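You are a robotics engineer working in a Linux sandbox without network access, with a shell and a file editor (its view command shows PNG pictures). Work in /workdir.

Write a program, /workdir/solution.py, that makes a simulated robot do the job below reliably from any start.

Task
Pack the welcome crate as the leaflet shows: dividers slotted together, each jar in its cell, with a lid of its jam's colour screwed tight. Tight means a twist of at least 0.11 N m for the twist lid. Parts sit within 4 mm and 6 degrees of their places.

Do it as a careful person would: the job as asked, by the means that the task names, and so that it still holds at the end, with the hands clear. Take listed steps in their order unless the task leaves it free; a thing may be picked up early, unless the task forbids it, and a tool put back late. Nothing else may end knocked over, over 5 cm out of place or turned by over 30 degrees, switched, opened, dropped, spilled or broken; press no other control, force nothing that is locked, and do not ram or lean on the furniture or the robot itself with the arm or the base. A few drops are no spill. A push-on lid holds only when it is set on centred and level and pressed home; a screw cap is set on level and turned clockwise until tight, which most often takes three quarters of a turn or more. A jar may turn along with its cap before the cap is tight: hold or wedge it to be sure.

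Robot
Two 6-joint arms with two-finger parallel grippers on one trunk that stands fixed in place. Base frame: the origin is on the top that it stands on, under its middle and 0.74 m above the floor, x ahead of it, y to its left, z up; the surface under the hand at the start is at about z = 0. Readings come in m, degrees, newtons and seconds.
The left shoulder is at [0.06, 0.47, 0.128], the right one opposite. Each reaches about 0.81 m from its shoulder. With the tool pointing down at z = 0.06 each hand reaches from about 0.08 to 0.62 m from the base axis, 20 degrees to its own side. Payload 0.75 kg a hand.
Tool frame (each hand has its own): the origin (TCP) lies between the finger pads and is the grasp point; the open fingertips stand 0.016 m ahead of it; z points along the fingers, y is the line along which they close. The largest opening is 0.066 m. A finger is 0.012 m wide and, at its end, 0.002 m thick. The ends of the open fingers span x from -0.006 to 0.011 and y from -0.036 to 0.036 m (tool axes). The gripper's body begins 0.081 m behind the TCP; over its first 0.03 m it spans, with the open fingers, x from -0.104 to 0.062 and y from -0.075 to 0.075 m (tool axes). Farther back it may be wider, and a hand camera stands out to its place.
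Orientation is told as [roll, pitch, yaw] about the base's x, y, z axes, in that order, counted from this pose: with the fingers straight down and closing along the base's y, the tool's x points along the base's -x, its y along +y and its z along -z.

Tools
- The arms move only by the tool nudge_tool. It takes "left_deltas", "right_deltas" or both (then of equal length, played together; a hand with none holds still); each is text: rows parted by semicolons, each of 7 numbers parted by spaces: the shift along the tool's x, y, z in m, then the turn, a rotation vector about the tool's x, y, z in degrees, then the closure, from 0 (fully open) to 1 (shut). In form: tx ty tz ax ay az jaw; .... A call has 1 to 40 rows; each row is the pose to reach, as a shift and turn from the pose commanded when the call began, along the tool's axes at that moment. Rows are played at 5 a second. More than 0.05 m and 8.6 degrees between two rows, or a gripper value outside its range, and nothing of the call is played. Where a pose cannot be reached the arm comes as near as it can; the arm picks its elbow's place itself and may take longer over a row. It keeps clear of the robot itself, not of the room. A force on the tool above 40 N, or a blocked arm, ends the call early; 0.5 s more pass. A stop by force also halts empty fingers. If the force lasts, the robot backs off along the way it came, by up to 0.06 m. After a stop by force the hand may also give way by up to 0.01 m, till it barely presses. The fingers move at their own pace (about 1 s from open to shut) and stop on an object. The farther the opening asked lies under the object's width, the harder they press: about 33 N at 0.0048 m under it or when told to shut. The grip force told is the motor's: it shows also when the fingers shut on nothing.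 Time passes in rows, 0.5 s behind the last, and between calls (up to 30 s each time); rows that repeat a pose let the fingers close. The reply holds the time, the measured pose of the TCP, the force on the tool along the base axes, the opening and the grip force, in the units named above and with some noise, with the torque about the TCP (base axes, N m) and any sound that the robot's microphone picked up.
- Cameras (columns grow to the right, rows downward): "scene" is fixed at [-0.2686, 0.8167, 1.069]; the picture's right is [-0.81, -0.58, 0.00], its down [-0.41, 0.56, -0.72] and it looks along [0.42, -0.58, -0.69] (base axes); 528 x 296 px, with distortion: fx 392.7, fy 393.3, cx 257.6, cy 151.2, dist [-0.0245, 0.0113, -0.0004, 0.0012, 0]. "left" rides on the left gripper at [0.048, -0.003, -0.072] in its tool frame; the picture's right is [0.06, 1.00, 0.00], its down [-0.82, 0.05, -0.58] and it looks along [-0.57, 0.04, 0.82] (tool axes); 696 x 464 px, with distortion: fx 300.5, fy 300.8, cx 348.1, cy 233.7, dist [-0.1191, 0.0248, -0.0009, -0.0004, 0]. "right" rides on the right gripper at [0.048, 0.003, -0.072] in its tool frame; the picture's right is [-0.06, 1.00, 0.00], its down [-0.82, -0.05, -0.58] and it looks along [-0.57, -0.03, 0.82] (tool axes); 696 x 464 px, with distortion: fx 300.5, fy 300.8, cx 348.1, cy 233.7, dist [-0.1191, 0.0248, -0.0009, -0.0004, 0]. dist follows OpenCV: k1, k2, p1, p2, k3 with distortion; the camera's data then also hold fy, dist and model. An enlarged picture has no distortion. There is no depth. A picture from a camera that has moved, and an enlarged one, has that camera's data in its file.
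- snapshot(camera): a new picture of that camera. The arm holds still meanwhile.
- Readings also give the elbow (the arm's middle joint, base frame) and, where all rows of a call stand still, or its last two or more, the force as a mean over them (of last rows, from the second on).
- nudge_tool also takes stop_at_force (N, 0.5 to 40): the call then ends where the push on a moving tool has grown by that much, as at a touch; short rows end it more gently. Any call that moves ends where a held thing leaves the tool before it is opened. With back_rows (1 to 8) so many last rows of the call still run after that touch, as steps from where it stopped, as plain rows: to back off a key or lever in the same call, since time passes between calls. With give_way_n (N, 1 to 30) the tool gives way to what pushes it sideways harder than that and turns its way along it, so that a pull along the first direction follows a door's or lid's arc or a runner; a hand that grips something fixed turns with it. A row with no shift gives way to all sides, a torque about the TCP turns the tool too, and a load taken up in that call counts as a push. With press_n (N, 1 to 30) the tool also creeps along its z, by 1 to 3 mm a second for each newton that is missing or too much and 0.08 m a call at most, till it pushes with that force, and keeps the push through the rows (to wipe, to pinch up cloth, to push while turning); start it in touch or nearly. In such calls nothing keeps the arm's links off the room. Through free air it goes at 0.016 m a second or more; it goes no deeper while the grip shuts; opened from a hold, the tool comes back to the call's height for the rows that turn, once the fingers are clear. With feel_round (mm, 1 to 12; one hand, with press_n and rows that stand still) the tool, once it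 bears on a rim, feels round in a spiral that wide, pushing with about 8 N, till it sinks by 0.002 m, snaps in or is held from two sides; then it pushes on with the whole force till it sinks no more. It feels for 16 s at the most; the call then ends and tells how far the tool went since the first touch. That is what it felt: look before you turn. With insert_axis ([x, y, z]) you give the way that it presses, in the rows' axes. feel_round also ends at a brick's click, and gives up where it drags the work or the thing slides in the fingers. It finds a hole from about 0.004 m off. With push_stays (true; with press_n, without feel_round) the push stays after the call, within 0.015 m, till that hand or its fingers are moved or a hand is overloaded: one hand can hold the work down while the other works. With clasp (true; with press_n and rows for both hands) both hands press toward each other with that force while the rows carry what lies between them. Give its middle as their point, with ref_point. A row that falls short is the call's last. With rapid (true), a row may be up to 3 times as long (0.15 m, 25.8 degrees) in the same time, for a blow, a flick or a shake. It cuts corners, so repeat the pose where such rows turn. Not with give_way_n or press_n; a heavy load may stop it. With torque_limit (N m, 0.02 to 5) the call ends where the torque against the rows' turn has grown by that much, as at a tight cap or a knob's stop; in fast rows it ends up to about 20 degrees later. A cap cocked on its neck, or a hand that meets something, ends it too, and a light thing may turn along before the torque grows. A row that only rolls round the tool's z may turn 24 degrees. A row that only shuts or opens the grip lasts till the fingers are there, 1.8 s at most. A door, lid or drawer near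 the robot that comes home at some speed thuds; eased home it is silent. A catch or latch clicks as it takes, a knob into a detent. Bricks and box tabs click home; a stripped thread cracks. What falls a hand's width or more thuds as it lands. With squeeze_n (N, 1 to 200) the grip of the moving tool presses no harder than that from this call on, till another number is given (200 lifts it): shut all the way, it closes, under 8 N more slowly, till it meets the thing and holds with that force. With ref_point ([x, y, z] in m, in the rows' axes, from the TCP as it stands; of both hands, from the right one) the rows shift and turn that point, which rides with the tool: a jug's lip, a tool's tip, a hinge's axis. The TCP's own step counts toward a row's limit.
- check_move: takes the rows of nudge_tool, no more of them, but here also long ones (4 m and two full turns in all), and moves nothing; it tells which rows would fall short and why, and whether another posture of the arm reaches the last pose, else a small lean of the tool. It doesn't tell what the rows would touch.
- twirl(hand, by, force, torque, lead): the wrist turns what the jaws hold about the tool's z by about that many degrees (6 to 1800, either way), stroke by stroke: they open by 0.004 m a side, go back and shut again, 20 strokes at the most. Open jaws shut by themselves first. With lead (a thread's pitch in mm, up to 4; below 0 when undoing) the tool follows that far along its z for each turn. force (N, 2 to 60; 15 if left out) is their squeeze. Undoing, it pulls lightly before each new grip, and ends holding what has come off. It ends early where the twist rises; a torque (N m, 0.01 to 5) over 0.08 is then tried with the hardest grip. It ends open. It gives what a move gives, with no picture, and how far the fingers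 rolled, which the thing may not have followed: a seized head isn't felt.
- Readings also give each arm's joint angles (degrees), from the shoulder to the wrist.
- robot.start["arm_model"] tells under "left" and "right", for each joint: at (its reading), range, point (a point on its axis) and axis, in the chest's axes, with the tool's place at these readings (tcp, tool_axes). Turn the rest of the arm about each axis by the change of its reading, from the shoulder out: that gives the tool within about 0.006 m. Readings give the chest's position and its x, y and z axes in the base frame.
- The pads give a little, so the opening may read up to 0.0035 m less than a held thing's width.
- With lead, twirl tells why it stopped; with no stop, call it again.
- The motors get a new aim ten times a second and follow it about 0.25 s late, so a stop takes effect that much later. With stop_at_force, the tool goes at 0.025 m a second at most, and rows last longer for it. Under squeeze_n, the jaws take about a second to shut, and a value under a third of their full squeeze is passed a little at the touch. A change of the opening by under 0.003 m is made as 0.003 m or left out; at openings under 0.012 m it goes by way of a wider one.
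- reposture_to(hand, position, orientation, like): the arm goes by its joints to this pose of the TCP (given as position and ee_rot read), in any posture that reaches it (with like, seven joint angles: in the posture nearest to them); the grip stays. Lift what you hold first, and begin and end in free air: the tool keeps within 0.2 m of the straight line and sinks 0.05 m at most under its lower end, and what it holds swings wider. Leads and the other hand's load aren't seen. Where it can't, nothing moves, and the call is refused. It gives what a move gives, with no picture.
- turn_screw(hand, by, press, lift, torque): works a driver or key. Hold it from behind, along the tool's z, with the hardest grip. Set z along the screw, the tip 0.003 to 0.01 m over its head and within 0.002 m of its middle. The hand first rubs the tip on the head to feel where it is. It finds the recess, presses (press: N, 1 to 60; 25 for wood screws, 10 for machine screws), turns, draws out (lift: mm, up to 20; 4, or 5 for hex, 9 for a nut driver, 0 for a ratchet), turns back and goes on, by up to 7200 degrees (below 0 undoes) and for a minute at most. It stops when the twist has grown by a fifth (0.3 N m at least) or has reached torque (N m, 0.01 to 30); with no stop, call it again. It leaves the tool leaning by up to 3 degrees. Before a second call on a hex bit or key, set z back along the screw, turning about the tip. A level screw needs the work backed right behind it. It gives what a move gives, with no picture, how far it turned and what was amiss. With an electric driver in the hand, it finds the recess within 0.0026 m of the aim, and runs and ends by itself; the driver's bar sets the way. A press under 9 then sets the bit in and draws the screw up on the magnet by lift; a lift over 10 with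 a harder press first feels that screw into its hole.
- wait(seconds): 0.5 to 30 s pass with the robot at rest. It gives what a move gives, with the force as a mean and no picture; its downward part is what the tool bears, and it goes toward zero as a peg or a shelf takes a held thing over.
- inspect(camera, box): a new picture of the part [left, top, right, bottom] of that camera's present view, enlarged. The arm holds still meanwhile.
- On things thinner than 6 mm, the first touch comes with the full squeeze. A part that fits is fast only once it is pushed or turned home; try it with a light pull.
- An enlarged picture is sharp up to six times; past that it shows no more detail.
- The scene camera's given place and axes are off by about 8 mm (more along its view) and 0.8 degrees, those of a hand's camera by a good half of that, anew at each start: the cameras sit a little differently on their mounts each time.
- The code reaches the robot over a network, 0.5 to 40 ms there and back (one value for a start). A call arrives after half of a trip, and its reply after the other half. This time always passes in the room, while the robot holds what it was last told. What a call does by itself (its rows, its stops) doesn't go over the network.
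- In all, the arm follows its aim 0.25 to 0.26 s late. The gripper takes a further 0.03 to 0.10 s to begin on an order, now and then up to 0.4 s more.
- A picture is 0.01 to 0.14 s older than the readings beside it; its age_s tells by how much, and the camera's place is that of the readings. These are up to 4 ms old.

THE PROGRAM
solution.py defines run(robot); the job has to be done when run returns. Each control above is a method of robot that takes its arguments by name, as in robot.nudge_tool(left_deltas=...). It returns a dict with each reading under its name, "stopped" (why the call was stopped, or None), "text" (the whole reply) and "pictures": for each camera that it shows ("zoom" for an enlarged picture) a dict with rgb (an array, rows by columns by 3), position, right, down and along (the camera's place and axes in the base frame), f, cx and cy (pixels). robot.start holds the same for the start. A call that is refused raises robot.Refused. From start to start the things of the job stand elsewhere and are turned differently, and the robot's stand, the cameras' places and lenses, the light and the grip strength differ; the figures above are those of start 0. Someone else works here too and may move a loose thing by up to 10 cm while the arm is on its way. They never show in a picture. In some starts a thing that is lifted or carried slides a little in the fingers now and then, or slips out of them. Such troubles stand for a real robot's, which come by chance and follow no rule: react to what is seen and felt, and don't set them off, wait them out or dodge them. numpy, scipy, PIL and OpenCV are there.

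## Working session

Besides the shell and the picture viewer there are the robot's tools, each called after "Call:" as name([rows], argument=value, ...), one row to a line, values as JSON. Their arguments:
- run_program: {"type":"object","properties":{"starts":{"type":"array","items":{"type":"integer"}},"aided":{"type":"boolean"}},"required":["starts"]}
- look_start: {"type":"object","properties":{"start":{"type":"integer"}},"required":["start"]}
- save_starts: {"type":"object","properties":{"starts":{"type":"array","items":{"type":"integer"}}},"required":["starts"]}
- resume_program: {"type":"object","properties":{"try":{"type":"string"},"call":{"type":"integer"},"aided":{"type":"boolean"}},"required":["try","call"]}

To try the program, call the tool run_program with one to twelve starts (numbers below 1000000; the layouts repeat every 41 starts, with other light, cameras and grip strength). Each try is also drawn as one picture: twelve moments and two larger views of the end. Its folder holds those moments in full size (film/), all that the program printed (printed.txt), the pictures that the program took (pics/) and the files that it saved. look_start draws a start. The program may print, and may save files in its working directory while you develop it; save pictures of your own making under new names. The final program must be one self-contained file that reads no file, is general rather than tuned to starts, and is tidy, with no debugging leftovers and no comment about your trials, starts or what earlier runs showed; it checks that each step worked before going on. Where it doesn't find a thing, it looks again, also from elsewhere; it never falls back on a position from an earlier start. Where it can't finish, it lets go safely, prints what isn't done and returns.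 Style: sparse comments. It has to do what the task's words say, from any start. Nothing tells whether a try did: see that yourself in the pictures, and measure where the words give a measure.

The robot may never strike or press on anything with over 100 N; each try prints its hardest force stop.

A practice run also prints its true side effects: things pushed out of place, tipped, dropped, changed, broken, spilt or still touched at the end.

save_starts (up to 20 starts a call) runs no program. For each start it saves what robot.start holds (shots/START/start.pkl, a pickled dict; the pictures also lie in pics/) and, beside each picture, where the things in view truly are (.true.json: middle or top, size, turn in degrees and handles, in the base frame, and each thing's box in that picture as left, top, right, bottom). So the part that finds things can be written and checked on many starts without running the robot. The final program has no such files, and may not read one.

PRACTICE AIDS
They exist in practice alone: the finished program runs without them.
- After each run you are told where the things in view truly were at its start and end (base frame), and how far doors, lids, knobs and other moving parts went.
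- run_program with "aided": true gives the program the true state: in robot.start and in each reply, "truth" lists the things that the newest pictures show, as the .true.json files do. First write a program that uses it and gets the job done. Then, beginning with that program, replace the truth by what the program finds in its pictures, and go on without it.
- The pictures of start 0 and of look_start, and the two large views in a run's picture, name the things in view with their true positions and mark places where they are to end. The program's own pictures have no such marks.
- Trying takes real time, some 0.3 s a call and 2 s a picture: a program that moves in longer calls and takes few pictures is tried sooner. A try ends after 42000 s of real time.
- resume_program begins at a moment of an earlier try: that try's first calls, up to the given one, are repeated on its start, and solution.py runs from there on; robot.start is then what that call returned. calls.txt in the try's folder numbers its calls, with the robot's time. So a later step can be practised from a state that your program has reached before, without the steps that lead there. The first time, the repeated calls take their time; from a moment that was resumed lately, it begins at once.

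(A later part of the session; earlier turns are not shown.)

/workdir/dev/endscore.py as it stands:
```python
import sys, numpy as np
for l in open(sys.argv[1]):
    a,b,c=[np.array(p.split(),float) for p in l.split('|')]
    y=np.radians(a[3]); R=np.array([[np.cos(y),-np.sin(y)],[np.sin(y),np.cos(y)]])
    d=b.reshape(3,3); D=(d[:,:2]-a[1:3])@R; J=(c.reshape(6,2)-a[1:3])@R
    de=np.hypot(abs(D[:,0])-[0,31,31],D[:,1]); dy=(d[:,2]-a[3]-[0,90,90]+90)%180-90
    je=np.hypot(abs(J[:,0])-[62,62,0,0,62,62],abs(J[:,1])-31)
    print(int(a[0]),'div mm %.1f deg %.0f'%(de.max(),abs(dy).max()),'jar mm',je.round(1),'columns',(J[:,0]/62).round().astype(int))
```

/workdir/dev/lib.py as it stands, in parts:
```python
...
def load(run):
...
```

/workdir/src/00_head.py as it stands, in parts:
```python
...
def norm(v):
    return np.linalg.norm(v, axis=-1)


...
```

View /workdir/view/m.png

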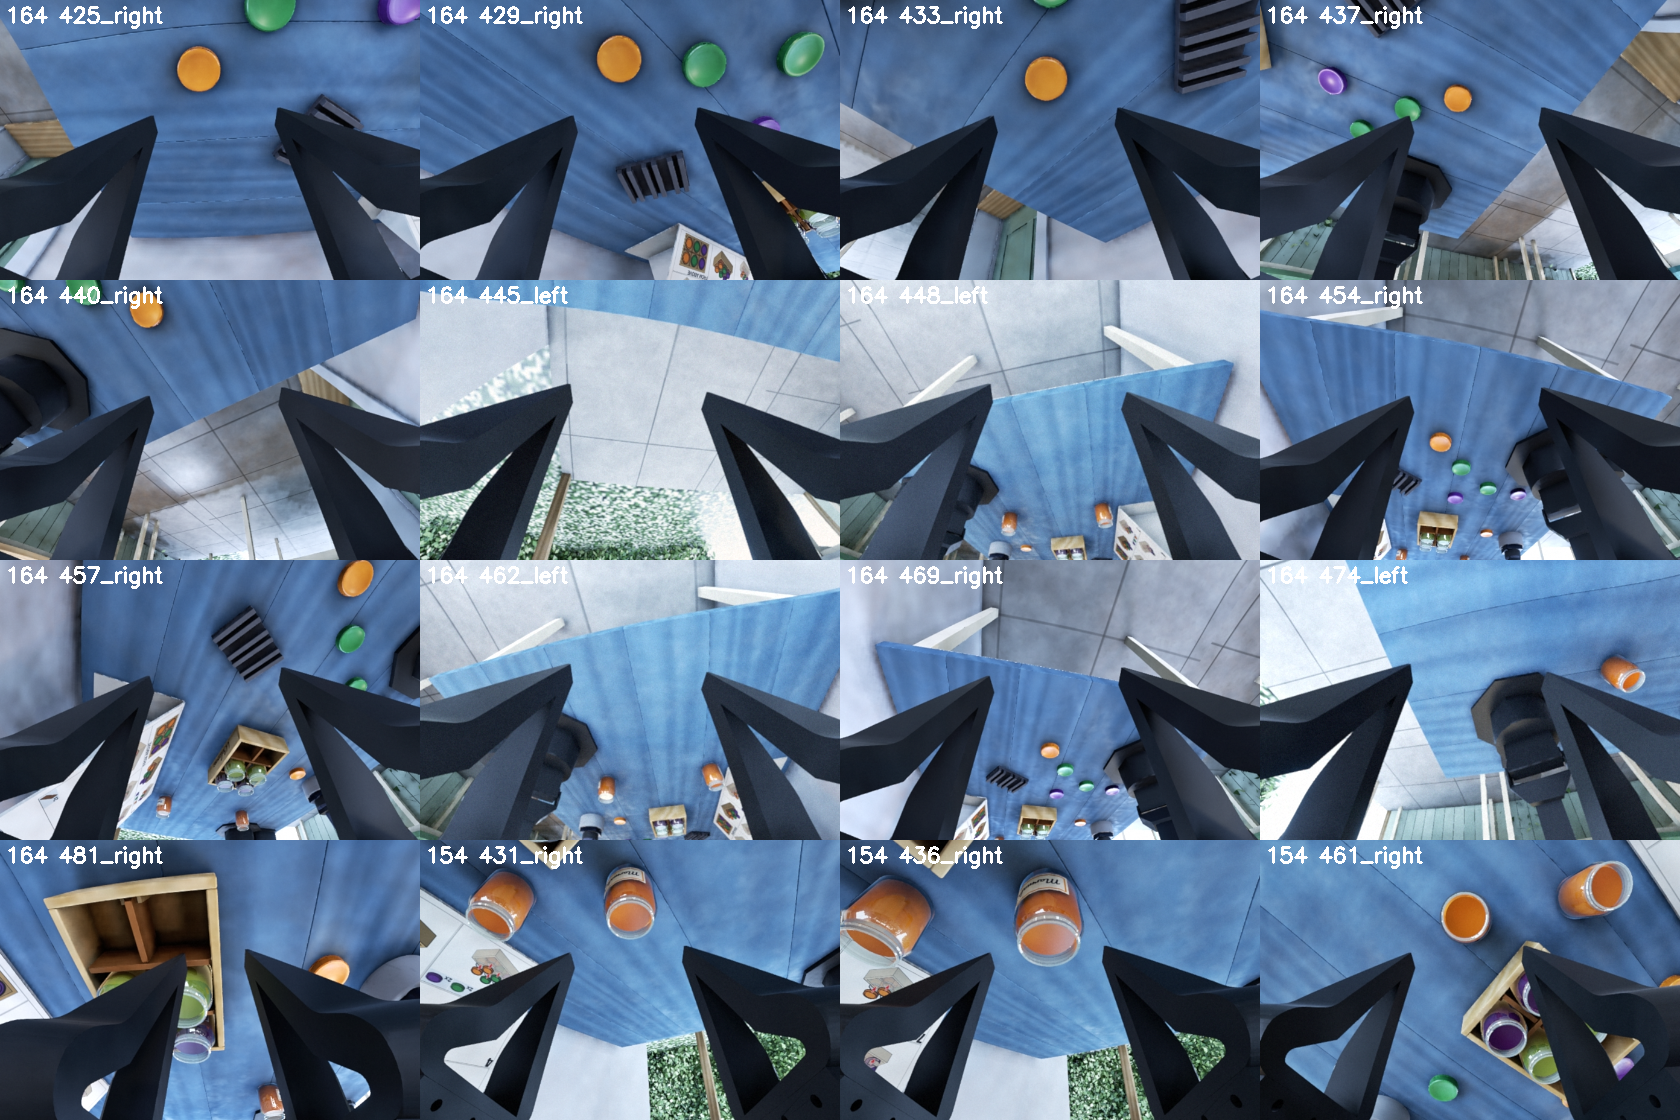

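Call:
run_program(starts=[165,166,167,168,169,170,171,172,173,174,175,176], aided=false)

```text
start 165: the program ran to its end; ended at 1174 s after 857 calls; force stops 0; side effects: none; picture: runs/053_start165/film.png
truly, at the start (base frame, m): welcome crate middle [0.34, -0.01, 0.023], turned 104.0 degrees; long divider middle [0.478, -0.26, 0.027], turned -92.0 degrees; short divider middle [0.438, -0.259, 0.027], turned -92.0 degrees; short divider middle [0.398, -0.257, 0.027], turned -92.0 degrees; small damson jam jar middle [0.322, 0.244, 0.033], turned 90.0 degrees; small gooseberry jam jar middle [0.345, 0.367, 0.033], turned -126.0 degrees; small gooseberry jam jar middle [0.196, 0.376, 0.033], turned 137.0 degrees; small marmalade jar middle [0.461, 0.263, 0.033], turned -121.0 degrees; small marmalade jar middle [0.529, 0.378, 0.033], turned 107.0 degrees; twist lid middle [0.198, -0.062, 0.006], turned 134.0 degrees; twist lid middle [0.045, -0.339, 0.006], turned -80.0 degrees; twist lid middle [0.351, -0.381, 0.006], turned -103.0 degrees; twist lid middle [0.129, 0.027, 0.006], turned -65.0 degrees; twist lid middle [0.248, -0.227, 0.006], turned -108.0 degrees; twist lid middle [0.044, -0.222, 0.006], turned -80.0 degrees; divider stand middle [0.438, -0.259, 0.01], turned -92.0 degrees
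truly, at the end (base frame, m): welcome crate middle [0.335, -0.016, 0.023], turned 104.0 degrees; long divider middle [0.335, -0.016, 0.025], turned 104.0 degrees; short divider middle [0.328, 0.014, 0.025], turned 13.0 degrees; short divider middle [0.343, -0.047, 0.025], turned -166.0 degrees; small damson jam jar middle [0.35, 0.051, 0.039], turned 54.0 degrees; small damson jam jar middle [0.29, 0.037, 0.039], turned 54.0 degrees; small gooseberry jam jar middle [0.304, -0.024, 0.039], turned -73.0 degrees; small gooseberry jam jar middle [0.366, -0.009, 0.039], turned -131.0 degrees; small marmalade jar middle [0.38, -0.069, 0.039], turned 162.0 degrees; small marmalade jar middle [0.321, -0.084, 0.039], turned 49.0 degrees; twist lid middle [0.35, 0.051, 0.069], turned -2.0 degrees; twist lid middle [0.29, 0.037, 0.069], turned -53.0 degrees; twist lid middle [0.304, -0.024, 0.069], turned 144.0 degrees; twist lid middle [0.366, -0.009, 0.069], turned 127.0 degrees; twist lid middle [0.38, -0.069, 0.069], turned 89.0 degrees; twist lid middle [0.321, -0.084, 0.069], turned 94.0 degrees
gooseberry jar: it slipped out of the fingers
The crate is packed.

start 166: the program ran to its end; ended at 1198 s after 890 calls; force stops 1, the hardest at 40 N; side effects: none; picture: runs/053_start166/film.png
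truly, at the start (base frame, m): welcome crate middle [0.387, -0.037, 0.023], turned -72.0 degrees; long divider middle [0.518, -0.492, 0.027], turned -97.0 degrees; short divider middle [0.479, -0.487, 0.027], turned -97.0 degrees; short divider middle [0.439, -0.482, 0.027], turned -97.0 degrees; small damson jam jar middle [0.243, 0.012, 0.033], turned -8.0 degrees; small damson jam jar middle [0.08, -0.078, 0.033], turned 113.0 degrees; small gooseberry jam jar middle [0.305, 0.221, 0.033], turned -172.0 degrees; small gooseberry jam jar middle [0.091, 0.197, 0.033], turned -155.0 degrees; small marmalade jar middle [0.464, 0.309, 0.033], turned -139.0 degrees; small marmalade jar middle [0.204, 0.099, 0.033], turned -13.0 degrees; twist lid middle [0.221, -0.481, 0.006], turned -132.0 degrees; twist lid middle [0.163, -0.296, 0.006], turned 49.0 degrees; twist lid middle [0.246, -0.247, 0.006], turned 170.0 degrees; twist lid middle [0.233, -0.375, 0.006], turned -87.0 degrees; twist lid middle [0.302, -0.323, 0.006], turned -96.0 degrees; twist lid middle [0.471, -0.203, 0.006], turned 51.0 degrees
truly, at the end (base frame, m): welcome crate middle [0.383, -0.044, 0.023], turned -72.0 degrees; long divider middle [0.383, -0.043, 0.025], turned 108.0 degrees; short divider middle [0.393, -0.073, 0.025], turned -162.0 degrees; short divider middle [0.373, -0.014, 0.025], turned 19.0 degrees; small damson jam jar middle [0.371, -0.113, 0.039], turned -39.0 degrees; small damson jam jar middle [0.431, -0.095, 0.039], turned 42.0 degrees; small gooseberry jam jar middle [0.353, -0.053, 0.039], turned -56.0 degrees; small gooseberry jam jar middle [0.413, -0.034, 0.039], turned 47.0 degrees; small marmalade jar middle [0.334, 0.005, 0.039], turned 58.0 degrees;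 small marmalade jar middle [0.392, 0.026, 0.039], turned -13.0 degrees; twist lid middle [0.371, -0.113, 0.069], turned 128.0 degrees; twist lid middle [0.431, -0.095, 0.069], turned -133.0 degrees; twist lid middle [0.413, -0.034, 0.069], turned -2.0 degrees; twist lid middle [0.353, -0.053, 0.069], turned 137.0 degrees; twist lid middle [0.392, 0.026, 0.069], turned 159.0 degrees; twist lid middle [0.334, 0.005, 0.069], turned -88.0 degrees
The crate is packed.

start 167: the program ran to its end; ended at 1334 s after 971 calls; force stops 0; side effects: none; picture: runs/053_start167/film.png
truly, at the start (base frame, m): welcome crate middle [0.435, -0.117, 0.023], turned 79.0 degrees; long divider middle [0.521, -0.505, 0.027], turned -111.0 degrees; short divider middle [0.483, -0.49, 0.027], turned -111.0 degrees; short divider middle [0.446, -0.476, 0.027], turned -111.0 degrees; small damson jam jar middle [0.133, 0.055, 0.033], turned 114.0 degrees; small damson jam jar middle [0.204, 0.278, 0.033], turned 45.0 degrees; small gooseberry jam jar middle [0.246, 0.158, 0.033], turned 108.0 degrees; small gooseberry jam jar middle [0.454, 0.076, 0.033], turned 143.0 degrees; small marmalade jar middle [0.343, 0.272, 0.033], turned 43.0 degrees; small marmalade jar middle [0.241, 0.053, 0.033], turned -141.0 degrees; twist lid middle [0.339, -0.592, 0.006], turned 10.0 degrees; twist lid middle [0.462, -0.323, 0.006], turned -102.0 degrees; twist lid middle [0.177, -0.599, 0.006], turned -134.0 degrees; twist lid middle [0.252, -0.331, 0.006], turned -23.0 degrees; twist lid middle [0.123, -0.344, 0.006], turned -135.0 degrees; twist lid middle [0.17, -0.085, 0.006], turned 20.0 degrees
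truly, at the end (base frame, m): welcome crate middle [0.314, -0.053, 0.023], turned 19.0 degrees; long divider middle [0.314, -0.054, 0.025], turned -161.0 degrees; short divider middle [0.343, -0.043, 0.025], turned -70.0 degrees; short divider middle [0.285, -0.064, 0.025], turned -71.0 degrees; small damson jam jar middle [0.382, -0.064, 0.039], turned 67.0 degrees; small damson jam jar middle [0.361, -0.003, 0.039], turned -128.0 degrees; small gooseberry jam jar middle [0.324, -0.082, 0.039], turned -43.0 degrees; small gooseberry jam jar middle [0.303, -0.025, 0.039], turned 89.0 degrees; small marmalade jar middle [0.244, -0.045, 0.039], turned -119.0 degrees; small marmalade jar middle [0.267, -0.103, 0.039], turned -138.0 degrees; twist lid middle [0.382, -0.064, 0.069], turned -67.0 degrees; twist lid middle [0.361, -0.003, 0.069], turned 137.0 degrees; twist lid middle [0.324, -0.082, 0.069], turned -176.0 degrees; twist lid middle [0.303, -0.025, 0.069], turned -162.0 degrees; twist lid middle [0.244, -0.045, 0.069], turned 63.0 degrees; twist lid middle [0.267, -0.103, 0.069], turned -88.0 degrees
gooseberry jar: the gooseberry jar does not show where it was
The crate is packed.

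start 168: the program ran to its end; ended at 1138 s after 819 calls; force stops 1, the hardest at 40 N; side effects: none; picture: runs/053_start168/film.png
truly, at the start (base frame, m): welcome crate middle [0.37, -0.019, 0.023], turned -174.0 degrees; long divider middle [0.471, -0.357, 0.027], turned -82.0 degrees; short divider middle [0.432, -0.362, 0.027], turned -82.0 degrees; short divider middle [0.392, -0.368, 0.027], turned -82.0 degrees; small damson jam jar middle [0.127, -0.015, 0.033], turned -82.0 degrees; small damson jam jar middle [0.172, -0.125, 0.033], turned -170.0 degrees; small gooseberry jam jar middle [0.124, 0.079, 0.033], turned 142.0 degrees; small gooseberry jam jar middle [0.302, 0.348, 0.033], turned 16.0 degrees; small marmalade jar middle [0.314, 0.119, 0.033], turned 60.0 degrees; small marmalade jar middle [0.181, 0.234, 0.033], turned 3.0 degrees; twist lid middle [0.561, -0.476, 0.006], turned 179.0 degrees; twist lid middle [0.548, -0.328, 0.006], turned 12.0 degrees; twist lid middle [0.308, -0.221, 0.006], turned 156.0 degrees; twist lid middle [0.316, -0.368, 0.006], turned -66.0 degrees; twist lid middle [0.289, -0.529, 0.006], turned -153.0 degrees; twist lid middle [0.213, -0.362, 0.006], turned -17.0 degrees
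truly, at the end (base frame, m): welcome crate middle [0.311, -0.045, 0.023], turned -174.0 degrees; long divider middle [0.311, -0.045, 0.025], turned -174.0 degrees; short divider middle [0.342, -0.042, 0.025], turned -85.0 degrees; short divider middle [0.28, -0.049, 0.025], turned -85.0 degrees; small damson jam jar middle [0.374, -0.069, 0.039], turned 1.0 degrees; small damson jam jar middle [0.37, -0.007, 0.039], turned -118.0 degrees; small gooseberry jam jar middle [0.314, -0.077, 0.039], turned 91.0 degrees; small gooseberry jam jar middle [0.308, -0.016, 0.039], turned 67.0 degrees; small marmalade jar middle [0.253, -0.082, 0.039], turned -111.0 degrees; small marmalade jar middle [0.246, -0.02, 0.039], turned -18.0 degrees; twist lid middle [0.374, -0.069, 0.069], turned 81.0 degrees; twist lid middle [0.37, -0.007, 0.069], turned -143.0 degrees; twist lid middle [0.308, -0.016, 0.069], turned 6.0 degrees; twist lid middle [0.314, -0.077, 0.069], turned -175.0 degrees; twist lid middle [0.253, -0.082, 0.069], turned 135.0 degrees; twist lid middle [0.246, -0.02, 0.069], turned -130.0 degrees
The crate is packed.

start 169: the program ran to its end; ended at 1207 s after 897 calls; force stops 0; side effects: none; picture: runs/053_start169/film.png
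truly, at the start (base frame, m): welcome crate middle [0.383, 0.032, 0.023], turned 169.0 degrees; long divider middle [0.49, -0.339, 0.027], turned -97.0 degrees; short divider middle [0.45, -0.334, 0.027], turned -97.0 degrees; short divider middle [0.411, -0.329, 0.027], turned -97.0 degrees; small damson jam jar middle [0.442, 0.168, 0.033], turned 149.0 degrees; small damson jam jar middle [0.287, 0.418, 0.033], turned 43.0 degrees; small gooseberry jam jar middle [0.214, 0.075, 0.033], turned 65.0 degrees; small gooseberry jam jar middle [0.229, 0.175, 0.033], turned 40.0 degrees; small marmalade jar middle [0.323, 0.291, 0.033], turned 60.0 degrees; small marmalade jar middle [0.058, 0.244, 0.033], turned -30.0 degrees; twist lid middle [0.237, -0.437, 0.006], turned -140.0 degrees; twist lid middle [0.263, -0.107, 0.006], turned -47.0 degrees; twist lid middle [0.112, -0.064, 0.006], turned -36.0 degrees; twist lid middle [0.461, -0.19, 0.006], turned -81.0 degrees; twist lid middle [0.28, -0.206, 0.006], turned 74.0 degrees; twist lid middle [0.317, -0.316, 0.006], turned -23.0 degrees
truly, at the end (base frame, m): welcome crate middle [0.279, 0.011, 0.023], turned 154.0 degrees; long divider middle [0.279, 0.011, 0.025], turned 154.0 degrees; short divider middle [0.251, 0.025, 0.025], turned -116.0 degrees; short divider middle [0.307, -0.002, 0.025], turned -115.0 degrees; small damson jam jar middle [0.211, 0.01, 0.039], turned 109.0 degrees; small damson jam jar middle [0.235, 0.068, 0.039], turned -33.0 degrees; small gooseberry jam jar middle [0.267, -0.017, 0.039], turned 25.0 degrees; small gooseberry jam jar middle [0.292, 0.041, 0.039], turned 24.0 degrees; small marmalade jar middle [0.322, -0.044, 0.039], turned 141.0 degrees; small marmalade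 jar middle [0.348, 0.013, 0.039], turned -16.0 degrees; twist lid middle [0.211, 0.01, 0.069], turned 128.0 degrees; twist lid middle [0.235, 0.068, 0.069], turned 179.0 degrees; twist lid middle [0.292, 0.041, 0.069], turned 167.0 degrees; twist lid middle [0.267, -0.017, 0.069], turned 147.0 degrees; twist lid middle [0.348, 0.013, 0.069], turned -38.0 degrees; twist lid middle [0.322, -0.044, 0.069], turned -146.0 degrees
damson jar: the jar has been moved
The crate is packed.

start 170: the program ran to its end; ended at 1150 s after 861 calls; force stops 1, the hardest at 40 N; side effects: none; picture: runs/053_start170/film.png
truly, at the start (base frame, m): welcome crate middle [0.266, 0.076, 0.023], turned 81.0 degrees; long divider middle [0.509, -0.316, 0.027], turned -83.0 degrees; short divider middle [0.469, -0.321, 0.027], turned -83.0 degrees; short divider middle [0.43, -0.325, 0.027], turned -83.0 degrees; small damson jam jar middle [0.31, -0.117, 0.033], turned 141.0 degrees; small damson jam jar middle [0.333, 0.249, 0.033], turned 121.0 degrees; small gooseberry jam jar middle [0.053, 0.094, 0.033], turned -113.0 degrees; small gooseberry jam jar middle [0.501, 0.374, 0.033], turned 47.0 degrees; small marmalade jar middle [0.445, 0.14, 0.033], turned -157.0 degrees; small marmalade jar middle [0.047, 0.299, 0.033], turned 73.0 degrees; twist lid middle [0.354, -0.271, 0.006], turned -80.0 degrees; twist lid middle [-0.018, -0.207, 0.006], turned 169.0 degrees; twist lid middle [0.431, -0.105, 0.006], turned 104.0 degrees; twist lid middle [0.222, -0.171, 0.006], turned -65.0 degrees; twist lid middle [0.316, -0.363, 0.006], turned -114.0 degrees; twist lid middle [0.202, -0.097, 0.006], turned -95.0 degrees
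truly, at the end (base frame, m): welcome crate middle [0.244, 0.021, 0.023], turned -9.0 degrees; long divider middle [0.244, 0.021, 0.025], turned 171.0 degrees; short divider middle [0.213, 0.026, 0.025], turned -99.0 degrees; short divider middle [0.274, 0.016, 0.025], turned 81.0 degrees; small damson jam jar middle [0.179, 0.0, 0.039], turned 133.0 degrees; small damson jam jar middle [0.189, 0.061, 0.039], turned 76.0 degrees; small gooseberry jam jar middle [0.238, -0.01, 0.039], turned 89.0 degrees; small gooseberry jam jar middle [0.247, 0.052, 0.039], turned -27.0 degrees; small marmalade jar middle [0.309, 0.044, 0.039], turned 146.0 degrees; small marmalade jar middle [0.3, -0.018, 0.039], turned -23.0 degrees; twist lid middle [0.189, 0.061, 0.069], turned 168.0 degrees; twist lid middle [0.179, 0.0, 0.069], turned -29.0 degrees; twist lid middle [0.238, -0.01, 0.069], turned -24.0 degrees; twist lid middle [0.247, 0.052, 0.069], turned 147.0 degrees; twist lid middle [0.3, -0.018, 0.069], turned 142.0 degrees; twist lid middle [0.309, 0.044, 0.069], turned -23.0 degrees
The crate is packed.

start 171: the program ran to its end; ended at 1063 s after 781 calls; force stops 0; side effects: none; picture: runs/053_start171/film.png
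truly, at the start (base frame, m): welcome crate middle [0.315, -0.093, 0.023], turned -106.0 degrees; long divider middle [0.49, -0.327, 0.027], turned -94.0 degrees; short divider middle [0.45, -0.324, 0.027], turned -94.0 degrees; short divider middle [0.41, -0.321, 0.027], turned -94.0 degrees; small damson jam jar middle [0.375, 0.281, 0.033], turned -67.0 degrees; small damson jam jar middle [0.255, 0.205, 0.033], turned 54.0 degrees; small gooseberry jam jar middle [0.407, 0.401, 0.033], turned -55.0 degrees; small gooseberry jam jar middle [0.537, 0.248, 0.033], turned 55.0 degrees; small marmalade jar middle [0.25, 0.433, 0.033], turned 140.0 degrees; small marmalade jar middle [0.048, 0.294, 0.033], turned -56.0 degrees; twist lid middle [0.26, -0.281, 0.006], turned -110.0 degrees; twist lid middle [0.112, -0.262, 0.006], turned 26.0 degrees; twist lid middle [0.471, -0.064, 0.006], turned 63.0 degrees; twist lid middle [0.127, -0.104, 0.006], turned -46.0 degrees; twist lid middle [0.323, -0.366, 0.006], turned 50.0 degrees; twist lid middle [0.439, -0.45, 0.006], turned 1.0 degrees
truly, at the end (base frame, m): welcome crate middle [0.265, -0.036, 0.023], turned -151.0 degrees; long divider middle [0.265, -0.036, 0.025], turned -151.0 degrees; short divider middle [0.292, -0.021, 0.025], turned -60.0 degrees; short divider middle [0.238, -0.051, 0.025], turned -61.0 degrees; small damson jam jar middle [0.334, -0.032, 0.039], turned 78.0 degrees; small damson jam jar middle [0.304, 0.022, 0.039], turned 14.0 degrees; small gooseberry jam jar middle [0.279, -0.066, 0.039], turned 94.0 degrees; small gooseberry jam jar middle [0.251, -0.009, 0.039], turned -25.0 degrees; small marmalade jar middle [0.197, -0.04, 0.039], turned 67.0 degrees; small marmalade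 jar middle [0.227, -0.092, 0.039], turned 170.0 degrees; twist lid middle [0.334, -0.032, 0.069], turned 103.0 degrees; twist lid middle [0.304, 0.022, 0.069], turned -167.0 degrees; twist lid middle [0.251, -0.009, 0.069], turned -57.0 degrees; twist lid middle [0.279, -0.066, 0.069], turned 156.0 degrees; twist lid middle [0.197, -0.04, 0.069], turned -58.0 degrees; twist lid middle [0.227, -0.092, 0.069], turned -83.0 degrees
damson jar: the jar has been moved
The crate is packed.

start 172: the program ran to its end; ended at 1178 s after 872 calls; force stops 0; side effects: none; picture: runs/053_start172/film.png
truly, at the start (base frame, m): welcome crate middle [0.285, -0.031, 0.023], turned -86.0 degrees; long divider middle [0.404, -0.311, 0.027], turned -119.0 degrees; short divider middle [0.369, -0.292, 0.027], turned -119.0 degrees; short divider middle [0.334, -0.272, 0.027], turned -119.0 degrees; small damson jam jar middle [0.379, 0.166, 0.033], turned 147.0 degrees; small damson jam jar middle [0.322, 0.403, 0.033], turned 62.0 degrees; small gooseberry jam jar middle [0.203, 0.379, 0.033], turned 43.0 degrees; small gooseberry jam jar middle [0.057, 0.273, 0.033], turned -125.0 degrees; small marmalade jar middle [0.424, 0.055, 0.033], turned 7.0 degrees; small marmalade jar middle [0.371, 0.297, 0.033], turned 158.0 degrees; twist lid middle [0.213, -0.236, 0.006], turned 50.0 degrees; twist lid middle [0.117, -0.151, 0.006], turned 109.0 degrees; twist lid middle [0.432, -0.07, 0.006], turned -99.0 degrees; twist lid middle [0.1, -0.07, 0.006], turned -168.0 degrees; twist lid middle [0.094, 0.133, 0.006], turned 106.0 degrees; twist lid middle [0.666, -0.248, 0.006], turned -141.0 degrees
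truly, at the end (base frame, m): welcome crate middle [0.281, -0.032, 0.023], turned -86.0 degrees; long divider middle [0.281, -0.032, 0.025], turned -86.0 degrees; short divider middle [0.283, -0.063, 0.025], turned -176.0 degrees; short divider middle [0.279, -0.001, 0.025], turned -179.0 degrees; small damson jam jar middle [0.316, -0.093, 0.039], turned -161.0 degrees; small damson jam jar middle [0.252, -0.097, 0.039], turned -166.0 degrees; small gooseberry jam jar middle [0.25, -0.033, 0.039], turned -117.0 degrees; small gooseberry jam jar middle [0.31, -0.029, 0.039], turned -15.0 degrees; small marmalade jar middle [0.306, 0.033, 0.039], turned -26.0 degrees; small marmalade jar middle [0.245, 0.028, 0.039], turned 95.0 degrees; twist lid middle [0.316, -0.093, 0.069], turned -95.0 degrees; twist lid middle [0.252, -0.097, 0.069], turned -61.0 degrees; twist lid middle [0.25, -0.033, 0.069], turned 130.0 degrees; twist lid middle [0.31, -0.029, 0.069], turned 161.0 degrees; twist lid middle [0.245, 0.028, 0.069], turned -45.0 degrees; twist lid middle [0.306, 0.033, 0.069], turned 45.0 degrees
gooseberry jar: the jar has been moved
The crate is packed.

start 173: the program ran to its end; ended at 1357 s after 980 calls; force stops 0; side effects: none; picture: runs/053_start173/film.png
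truly, at the start (base frame, m): welcome crate middle [0.328, 0.058, 0.023], turned -172.0 degrees; long divider middle [0.517, -0.236, 0.027], turned -118.0 degrees; short divider middle [0.481, -0.218, 0.027], turned -118.0 degrees; short divider middle [0.446, -0.199, 0.027], turned -118.0 degrees; small damson jam jar middle [0.222, 0.438, 0.033], turned 95.0 degrees; small damson jam jar middle [0.27, 0.252, 0.033], turned -52.0 degrees; small gooseberry jam jar middle [0.18, 0.299, 0.033], turned -119.0 degrees; small gooseberry jam jar middle [0.115, 0.103, 0.033], turned -143.0 degrees; small marmalade jar middle [0.206, 0.534, 0.033], turned -117.0 degrees; small marmalade jar middle [0.3, 0.346, 0.033], turned -150.0 degrees; twist lid middle [0.34, -0.108, 0.006], turned 159.0 degrees; twist lid middle [0.092, 0.006, 0.006], turned 155.0 degrees; twist lid middle [0.123, -0.147, 0.006], turned 50.0 degrees; twist lid middle [0.174, -0.013, 0.006], turned -174.0 degrees; twist lid middle [0.22, -0.431, 0.006], turned -68.0 degrees; twist lid middle [0.221, -0.295, 0.006], turned 52.0 degrees
truly, at the end (base frame, m): welcome crate middle [0.315, 0.004, 0.023], turned -173.0 degrees; long divider middle [0.315, 0.004, 0.025], turned 7.0 degrees; short divider middle [0.345, 0.008, 0.025], turned 95.0 degrees; short divider middle [0.284, 0.0, 0.025], turned -85.0 degrees; small damson jam jar middle [0.38, -0.021, 0.039], turned -131.0 degrees; small damson jam jar middle [0.374, 0.042, 0.039], turned -89.0 degrees; small gooseberry jam jar middle [0.311, 0.035, 0.039], turned -92.0 degrees; small gooseberry jam jar middle [0.318, -0.027, 0.039], turned 169.0 degrees; small marmalade jar middle [0.258, -0.036, 0.039], turned 51.0 degrees; small marmalade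 jar middle [0.25, 0.028, 0.039], turned 145.0 degrees; twist lid middle [0.38, -0.021, 0.069], turned -67.0 degrees; twist lid middle [0.374, 0.042, 0.069], turned 132.0 degrees; twist lid middle [0.318, -0.027, 0.069], turned -125.0 degrees; twist lid middle [0.311, 0.035, 0.069], turned -26.0 degrees; twist lid middle [0.258, -0.036, 0.069], turned -157.0 degrees; twist lid middle [0.25, 0.028, 0.069], turned -95.0 degrees
gooseberry jar: it slipped out of the fingers
The crate is packed.

start 174: the program ran to its end; ended at 1217 s after 899 calls; force stops 0; side effects: none; picture: runs/053_start174/film.png
truly, at the start (base frame, m): welcome crate middle [0.137, 0.2, 0.023], turned 125.0 degrees; long divider middle [0.442, -0.149, 0.027], turned -97.0 degrees; short divider middle [0.402, -0.145, 0.027], turned -97.0 degrees; short divider middle [0.362, -0.14, 0.027], turned -97.0 degrees; small damson jam jar middle [0.256, 0.532, 0.033], turned 101.0 degrees; small damson jam jar middle [0.164, 0.582, 0.033], turned -77.0 degrees; small gooseberry jam jar middle [0.452, 0.433, 0.033], turned -34.0 degrees; small gooseberry jam jar middle [0.403, 0.292, 0.033], turned 92.0 degrees; small marmalade jar middle [0.32, 0.338, 0.033], turned -123.0 degrees; small marmalade jar middle [0.504, 0.268, 0.033], turned -179.0 degrees; twist lid middle [0.242, -0.026, 0.006], turned 63.0 degrees; twist lid middle [0.125, 0.03, 0.006], turned 14.0 degrees; twist lid middle [0.157, -0.068, 0.006], turned -175.0 degrees; twist lid middle [0.38, 0.077, 0.006], turned -42.0 degrees; twist lid middle [0.369, 0.208, 0.006], turned -48.0 degrees; twist lid middle [0.484, 0.057, 0.006], turned -119.0 degrees
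truly, at the end (base frame, m): welcome crate middle [0.196, 0.119, 0.023], turned 125.0 degrees; long divider middle [0.196, 0.119, 0.025], turned 125.0 degrees; short divider middle [0.178, 0.144, 0.025], turned -145.0 degrees; short divider middle [0.213, 0.093, 0.025], turned 37.0 degrees; small damson jam jar middle [0.184, 0.187, 0.039], turned 2.0 degrees; small damson jam jar middle [0.136, 0.152, 0.039], turned 147.0 degrees; small gooseberry jam jar middle [0.22, 0.137, 0.039], turned -95.0 degrees; small gooseberry jam jar middle [0.172, 0.101, 0.039], turned 9.0 degrees; small marmalade jar middle [0.205, 0.051, 0.039], turned -169.0 degrees; small marmalade jar middle [0.257, 0.086, 0.039], turned 111.0 degrees; twist lid middle [0.136, 0.152, 0.069], turned 72.0 degrees; twist lid middle [0.184, 0.187, 0.069], turned 111.0 degrees; twist lid middle [0.172, 0.101, 0.069], turned 35.0 degrees; twist lid middle [0.22, 0.137, 0.069], turned 172.0 degrees; twist lid middle [0.257, 0.086, 0.069], turned 128.0 degrees; twist lid middle [0.205, 0.051, 0.069], turned 70.0 degrees
The crate is packed.

start 175: the program ran to its end; ended at 1131 s after 857 calls; force stops 0; side effects: none; picture: runs/053_start175/film.png
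truly, at the start (base frame, m): welcome crate middle [0.218, -0.164, 0.023], turned 41.0 degrees; long divider middle [0.465, -0.384, 0.027], turned -65.0 degrees; short divider middle [0.429, -0.401, 0.027], turned -65.0 degrees; short divider middle [0.393, -0.418, 0.027], turned -65.0 degrees; small damson jam jar middle [0.444, 0.115, 0.033], turned -66.0 degrees; small damson jam jar middle [0.192, 0.333, 0.033], turned 118.0 degrees; small gooseberry jam jar middle [0.367, 0.249, 0.033], turned 23.0 degrees; small gooseberry jam jar middle [0.207, 0.208, 0.033], turned -173.0 degrees; small marmalade jar middle [0.468, -0.078, 0.033], turned -141.0 degrees; small marmalade jar middle [0.356, 0.113, 0.033], turned 11.0 degrees; twist lid middle [0.209, -0.624, 0.006], turned 138.0 degrees; twist lid middle [0.283, -0.534, 0.006], turned 33.0 degrees; twist lid middle [0.577, -0.472, 0.006], turned -129.0 degrees; twist lid middle [0.034, -0.337, 0.006], turned -36.0 degrees; twist lid middle [0.314, -0.406, 0.006], turned 11.0 degrees; twist lid middle [0.39, -0.17, 0.006], turned -116.0 degrees
truly, at the end (base frame, m): welcome crate middle [0.247, -0.059, 0.023], turned 41.0 degrees; long divider middle [0.247, -0.06, 0.025], turned 41.0 degrees; short divider middle [0.271, -0.039, 0.025], turned 131.0 degrees; short divider middle [0.224, -0.08, 0.025], turned 132.0 degrees; small damson jam jar middle [0.313, -0.042, 0.039], turned -97.0 degrees; small damson jam jar middle [0.273, 0.005, 0.039], turned 82.0 degrees; small gooseberry jam jar middle [0.268, -0.085, 0.039], turned -150.0 degrees; small gooseberry jam jar middle [0.227, -0.037, 0.039], turned 148.0 degrees; small marmalade jar middle [0.221, -0.124, 0.039], turned -120.0 degrees; small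 marmalade jar middle [0.181, -0.077, 0.039], turned 100.0 degrees; twist lid middle [0.273, 0.005, 0.069], turned 94.0 degrees; twist lid middle [0.313, -0.042, 0.069], turned -42.0 degrees; twist lid middle [0.268, -0.085, 0.069], turned 151.0 degrees; twist lid middle [0.227, -0.037, 0.069], turned 119.0 degrees; twist lid middle [0.221, -0.124, 0.069], turned -82.0 degrees; twist lid middle [0.181, -0.077, 0.069], turned 122.0 degrees
gooseberry lid: the gooseberry lid does not show where it was
The crate is packed.

start 176: the program ran to its end; ended at 1121 s after 887 calls; force stops 0; side effects: none; picture: runs/053_start176/film.png
truly, at the start (base frame, m): welcome crate middle [0.451, -0.166, 0.023], turned -91.0 degrees; long divider middle [0.594, -0.38, 0.027], turned -63.0 degrees; short divider middle [0.558, -0.399, 0.027], turned -63.0 degrees; short divider middle [0.523, -0.417, 0.027], turned -63.0 degrees; small damson jam jar middle [0.336, -0.016, 0.033], turned -65.0 degrees; small damson jam jar middle [0.253, -0.047, 0.033], turned 72.0 degrees; small gooseberry jam jar middle [0.181, 0.343, 0.033], turned 72.0 degrees; small gooseberry jam jar middle [0.132, 0.133, 0.033], turned 100.0 degrees; small marmalade jar middle [0.281, -0.137, 0.033], turned 70.0 degrees; small marmalade jar middle [0.195, 0.043, 0.033], turned 175.0 degrees; twist lid middle [0.096, -0.277, 0.006], turned 19.0 degrees; twist lid middle [0.216, -0.283, 0.006], turned 163.0 degrees; twist lid middle [0.162, -0.373, 0.006], turned 97.0 degrees; twist lid middle [0.309, -0.381, 0.006], turned 67.0 degrees; twist lid middle [0.305, -0.243, 0.006], turned -38.0 degrees; twist lid middle [0.166, -0.577, 0.006], turned 62.0 degrees
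truly, at the end (base frame, m): welcome crate middle [0.448, -0.17, 0.023], turned -92.0 degrees; long divider middle [0.447, -0.17, 0.025], turned 88.0 degrees; short divider middle [0.448, -0.14, 0.025], turned -1.0 degrees; short divider middle [0.447, -0.202, 0.025], turned -2.0 degrees; small damson jam jar middle [0.419, -0.108, 0.039], turned -103.0 degrees; small damson jam jar middle [0.481, -0.109, 0.039], turned 155.0 degrees; small gooseberry jam jar middle [0.416, -0.17, 0.039], turned 24.0 degrees; small gooseberry jam jar middle [0.478, -0.17, 0.039], turned 16.0 degrees; small marmalade jar middle [0.416, -0.232, 0.039], turned 18.0 degrees; small marmalade jar middle [0.478, -0.234, 0.039], turned 116.0 degrees; twist lid middle [0.419, -0.108, 0.069], turned -170.0 degrees; twist lid middle [0.481, -0.109, 0.069], turned -1.0 degrees; twist lid middle [0.416, -0.17, 0.069], turned -71.0 degrees; twist lid middle [0.478, -0.17, 0.069], turned -72.0 degrees; twist lid middle [0.416, -0.232, 0.069], turned 152.0 degrees; twist lid middle [0.478, -0.234, 0.069], turned -15.0 degrees
The crate is packed.
```

```bash
cd /workdir && cat > dev/end053.txt <<'E'
165 335 -16 104 | 335 -16 104 328 14 13 343 -47 -166 | 350 51 290 37 304 -24 366 -9 380 -69 321 -84
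166 383 -44 -72 | 383 -43 108 393 -73 -162 373 -14 19 | 371 -113 431 -95 353 -53 413 -34 334 5 392 26
167 314 -53 19 | 314 -54 -161 343 -43 -70 285 -64 -71 | 382 -64 361 -3 324 -82 303 -25 244 -45 267 -103
168 311 -45 -174 | 311 -45 -174 342 -42 -85 280 -49 -85 | 374 -69 370 -7 314 -77 308 -16 253 -82 246 -20
169 279 11 154 | 279 11 154 251 25 -116 307 -2 -115 | 211 10 235 68 267 -17 292 41 322 -44 348 13
170 244 21 -9 | 244 21 171 213 26 -99 274 16 81 | 179 0 189 61 238 -10 247 52 309 44 300 -18
171 265 -36 -151 | 265 -36 -151 292 -21 -60 238 -51 -61 | 334 -32 304 22 279 -66 251 -9 197 -40 227 -92
172 281 -32 -86 | 281 -32 -86 283 -63 -176 279 -1 -179 | 316 -93 252 -97 250 -33 310 -29 306 33 245 28
173 315 4 -173 | 315 4 7 345 8 95 284 0 -85 | 380 -21 374 42 311 35 318 -27 258 -36 250 28
174 196 119 125 | 196 119 125 178 144 -145 213 93 37 | 184 187 136 152 220 137 172 101 205 51 257 86
175 247 -59 41 | 247 -60 41 271 -39 131 224 -80 132 | 313 -42 273 5 268 -85 227 -37 221 -124 181 -77
176 448 -170 -92 | 447 -170 88 448 -140 -1 447 -202 -2 | 419 -108 481 -109 416 -170 478 -170 416 -232 478 -234
E
python dev/endscore.py dev/end053.txt
cat > dev/endpics.py <<'E'
import glob, cv2, sys, numpy as np
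T=[]
for d in sorted(glob.glob(f'/workdir/runs/{sys.argv[1]}_*')):
    f=sorted(glob.glob(d+'/pics/*.png'),key=lambda s:int(s.split('/')[-1].split('_')[0]))[-1]
    im=cv2.resize(cv2.imread(f)[0:300,160:540],(228,180)); cv2.putText(im,d[-3:],(5,18),0,.6,(255,255,255),2)
    e=cv2.imread(sorted(glob.glob(d+'/film/*.png'))[-1]); T.append(np.hstack([im,cv2.resize(e,(320,180),interpolation=cv2.INTER_AREA)]))
while len(T)%3: T.append(T[0]*0)
cv2.imwrite('/workdir/view/m.png',np.vstack([np.hstack(T[i:i+3]) for i in range(0,len(T),3)]))
E
python dev/endpics.py 053
```

```text
165 div mm 1.0 deg 1 jar mm [0.7 0.4 1.  1.  0.4 1.1] columns [ 1  1  0  0 -1 -1]
166 div mm 1.0 deg 1 jar mm [1.7 1.7 0.8 0.7 0.5 2. ] columns [ 1  1  0  0 -1 -1]
167 div mm 1.0 deg 1 jar mm [2.  1.6 0.3 1.6 1.7 1.6] columns [ 1  1  0  0 -1 -1]
168 div mm 0.8 deg 1 jar mm [1.9 0.9 1.2 1.8 0.5 0.7] columns [-1 -1  0  0  1  1]
169 div mm 0.6 deg 1 jar mm [1.4 2.7 1.6 2.2 0.9 1.4] columns [ 1  1  0  0 -1 -1]
170 div mm 0.6 deg 0 jar mm [1.1 1.4 1.2 1.9 2.3 1.4] columns [-1 -1  0  0  1  1]
171 div mm 0.1 deg 1 jar mm [1.1 0.9 3.1 1.  1.6 1.7] columns [-1 -1  0  0  1  1]
172 div mm 0.2 deg 3 jar mm [1.3 2.6 1.2 2.1 1.9 0.8] columns [ 1  1  0  0 -1 -1]
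173 div mm 0.8 deg 2 jar mm [1.8 1.3 0.3 0.8 1.8 0.8] columns [-1 -1  0  0  1  1]
174 div mm 1.0 deg 2 jar mm [1.9 1.  1.4 1.4 1.3 0. ] columns [ 1  1  0  0 -1 -1]
175 div mm 1.0 deg 1 jar mm [1.2 0.5 2.7 1.4 1.  1.3] columns [ 1  1  0  0 -1 -1]
176 div mm 1.5 deg 1 jar mm [1.1 0.2 1.5 1.5 1.6 1.5] columns [-1 -1  0  0  1  1]
```

View /workdir/view/m.png

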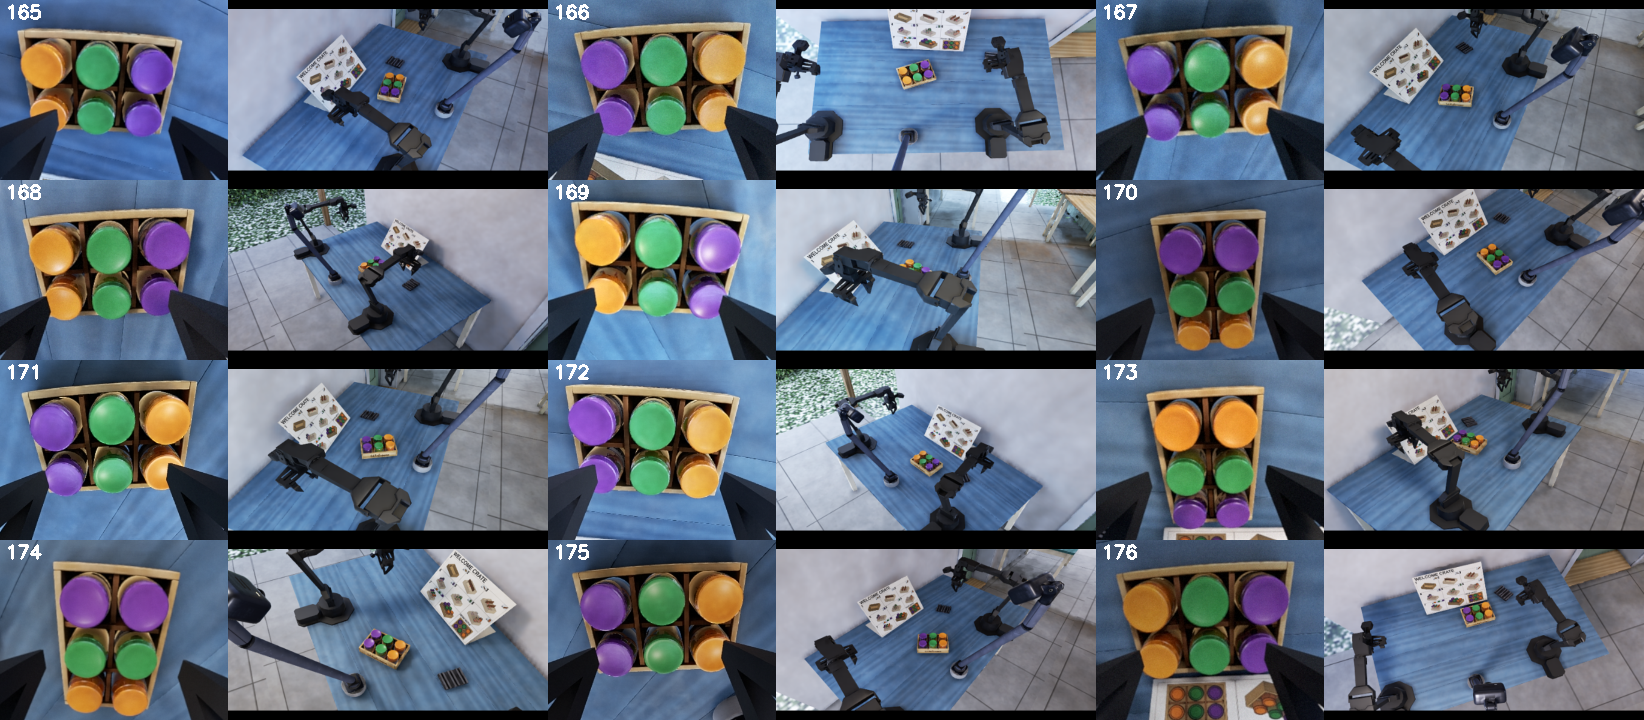

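```bash
cd /workdir && cat > dev/endcolour.py <<'E'
import glob, cv2, sys, json, numpy as np
for run in sys.argv[1:]:
  for l in open(f'/workdir/dev/end{run}.txt'):
    a,b,c=[np.array(p.split(),float) for p in l.split('|')]
    f=sorted(glob.glob(f'/workdir/runs/{run}_start{int(a[0])}/pics/*.png'),key=lambda s:int(s.split('/')[-1].split('_')[0]))[-1]
    j=json.load(open(f[:-3]+'json')); hsv=cv2.cvtColor(cv2.imread(f),cv2.COLOR_BGR2HSV).astype(float); h=hsv[...,0]*2
    P=(np.c_[c.reshape(6,2)/1e3,[.075]*6]-j['position'])@np.array([j['right'],j['down'],j['along']]).T
    uv=(P[:,:2]/P[:,2:]*j['f']+[j['cx'],j['cy']]).reshape(3,2,2).mean(1)
    near=[]
    for lo,hi in ((250,310),(100,170)):
        m=cv2.erode(((h>lo)&(h<hi)&(hsv[...,1]>70)&(hsv[...,2]>70)).astype(np.uint8),np.ones((15,15)))
        near.append(int(np.linalg.norm(uv-np.argwhere(m).mean(0)[::-1],axis=1).argmin()))
    print(int(a[0]),'ok' if near==[0,1] else near,end='; ')
E
python dev/endcolour.py 052 053
```

```text
153 ok; 154 ok; 155 ok; 156 ok; 157 ok; 158 ok; 159 ok; 160 ok; 161 ok; 162 ok; 163 ok; 164 ok; 165 ok; 166 ok; 167 ok; 168 ok; 169 ok; 170 ok; 171 ok; 172 ok; 173 ok; 174 ok; 175 ok; 176 ok; 
```

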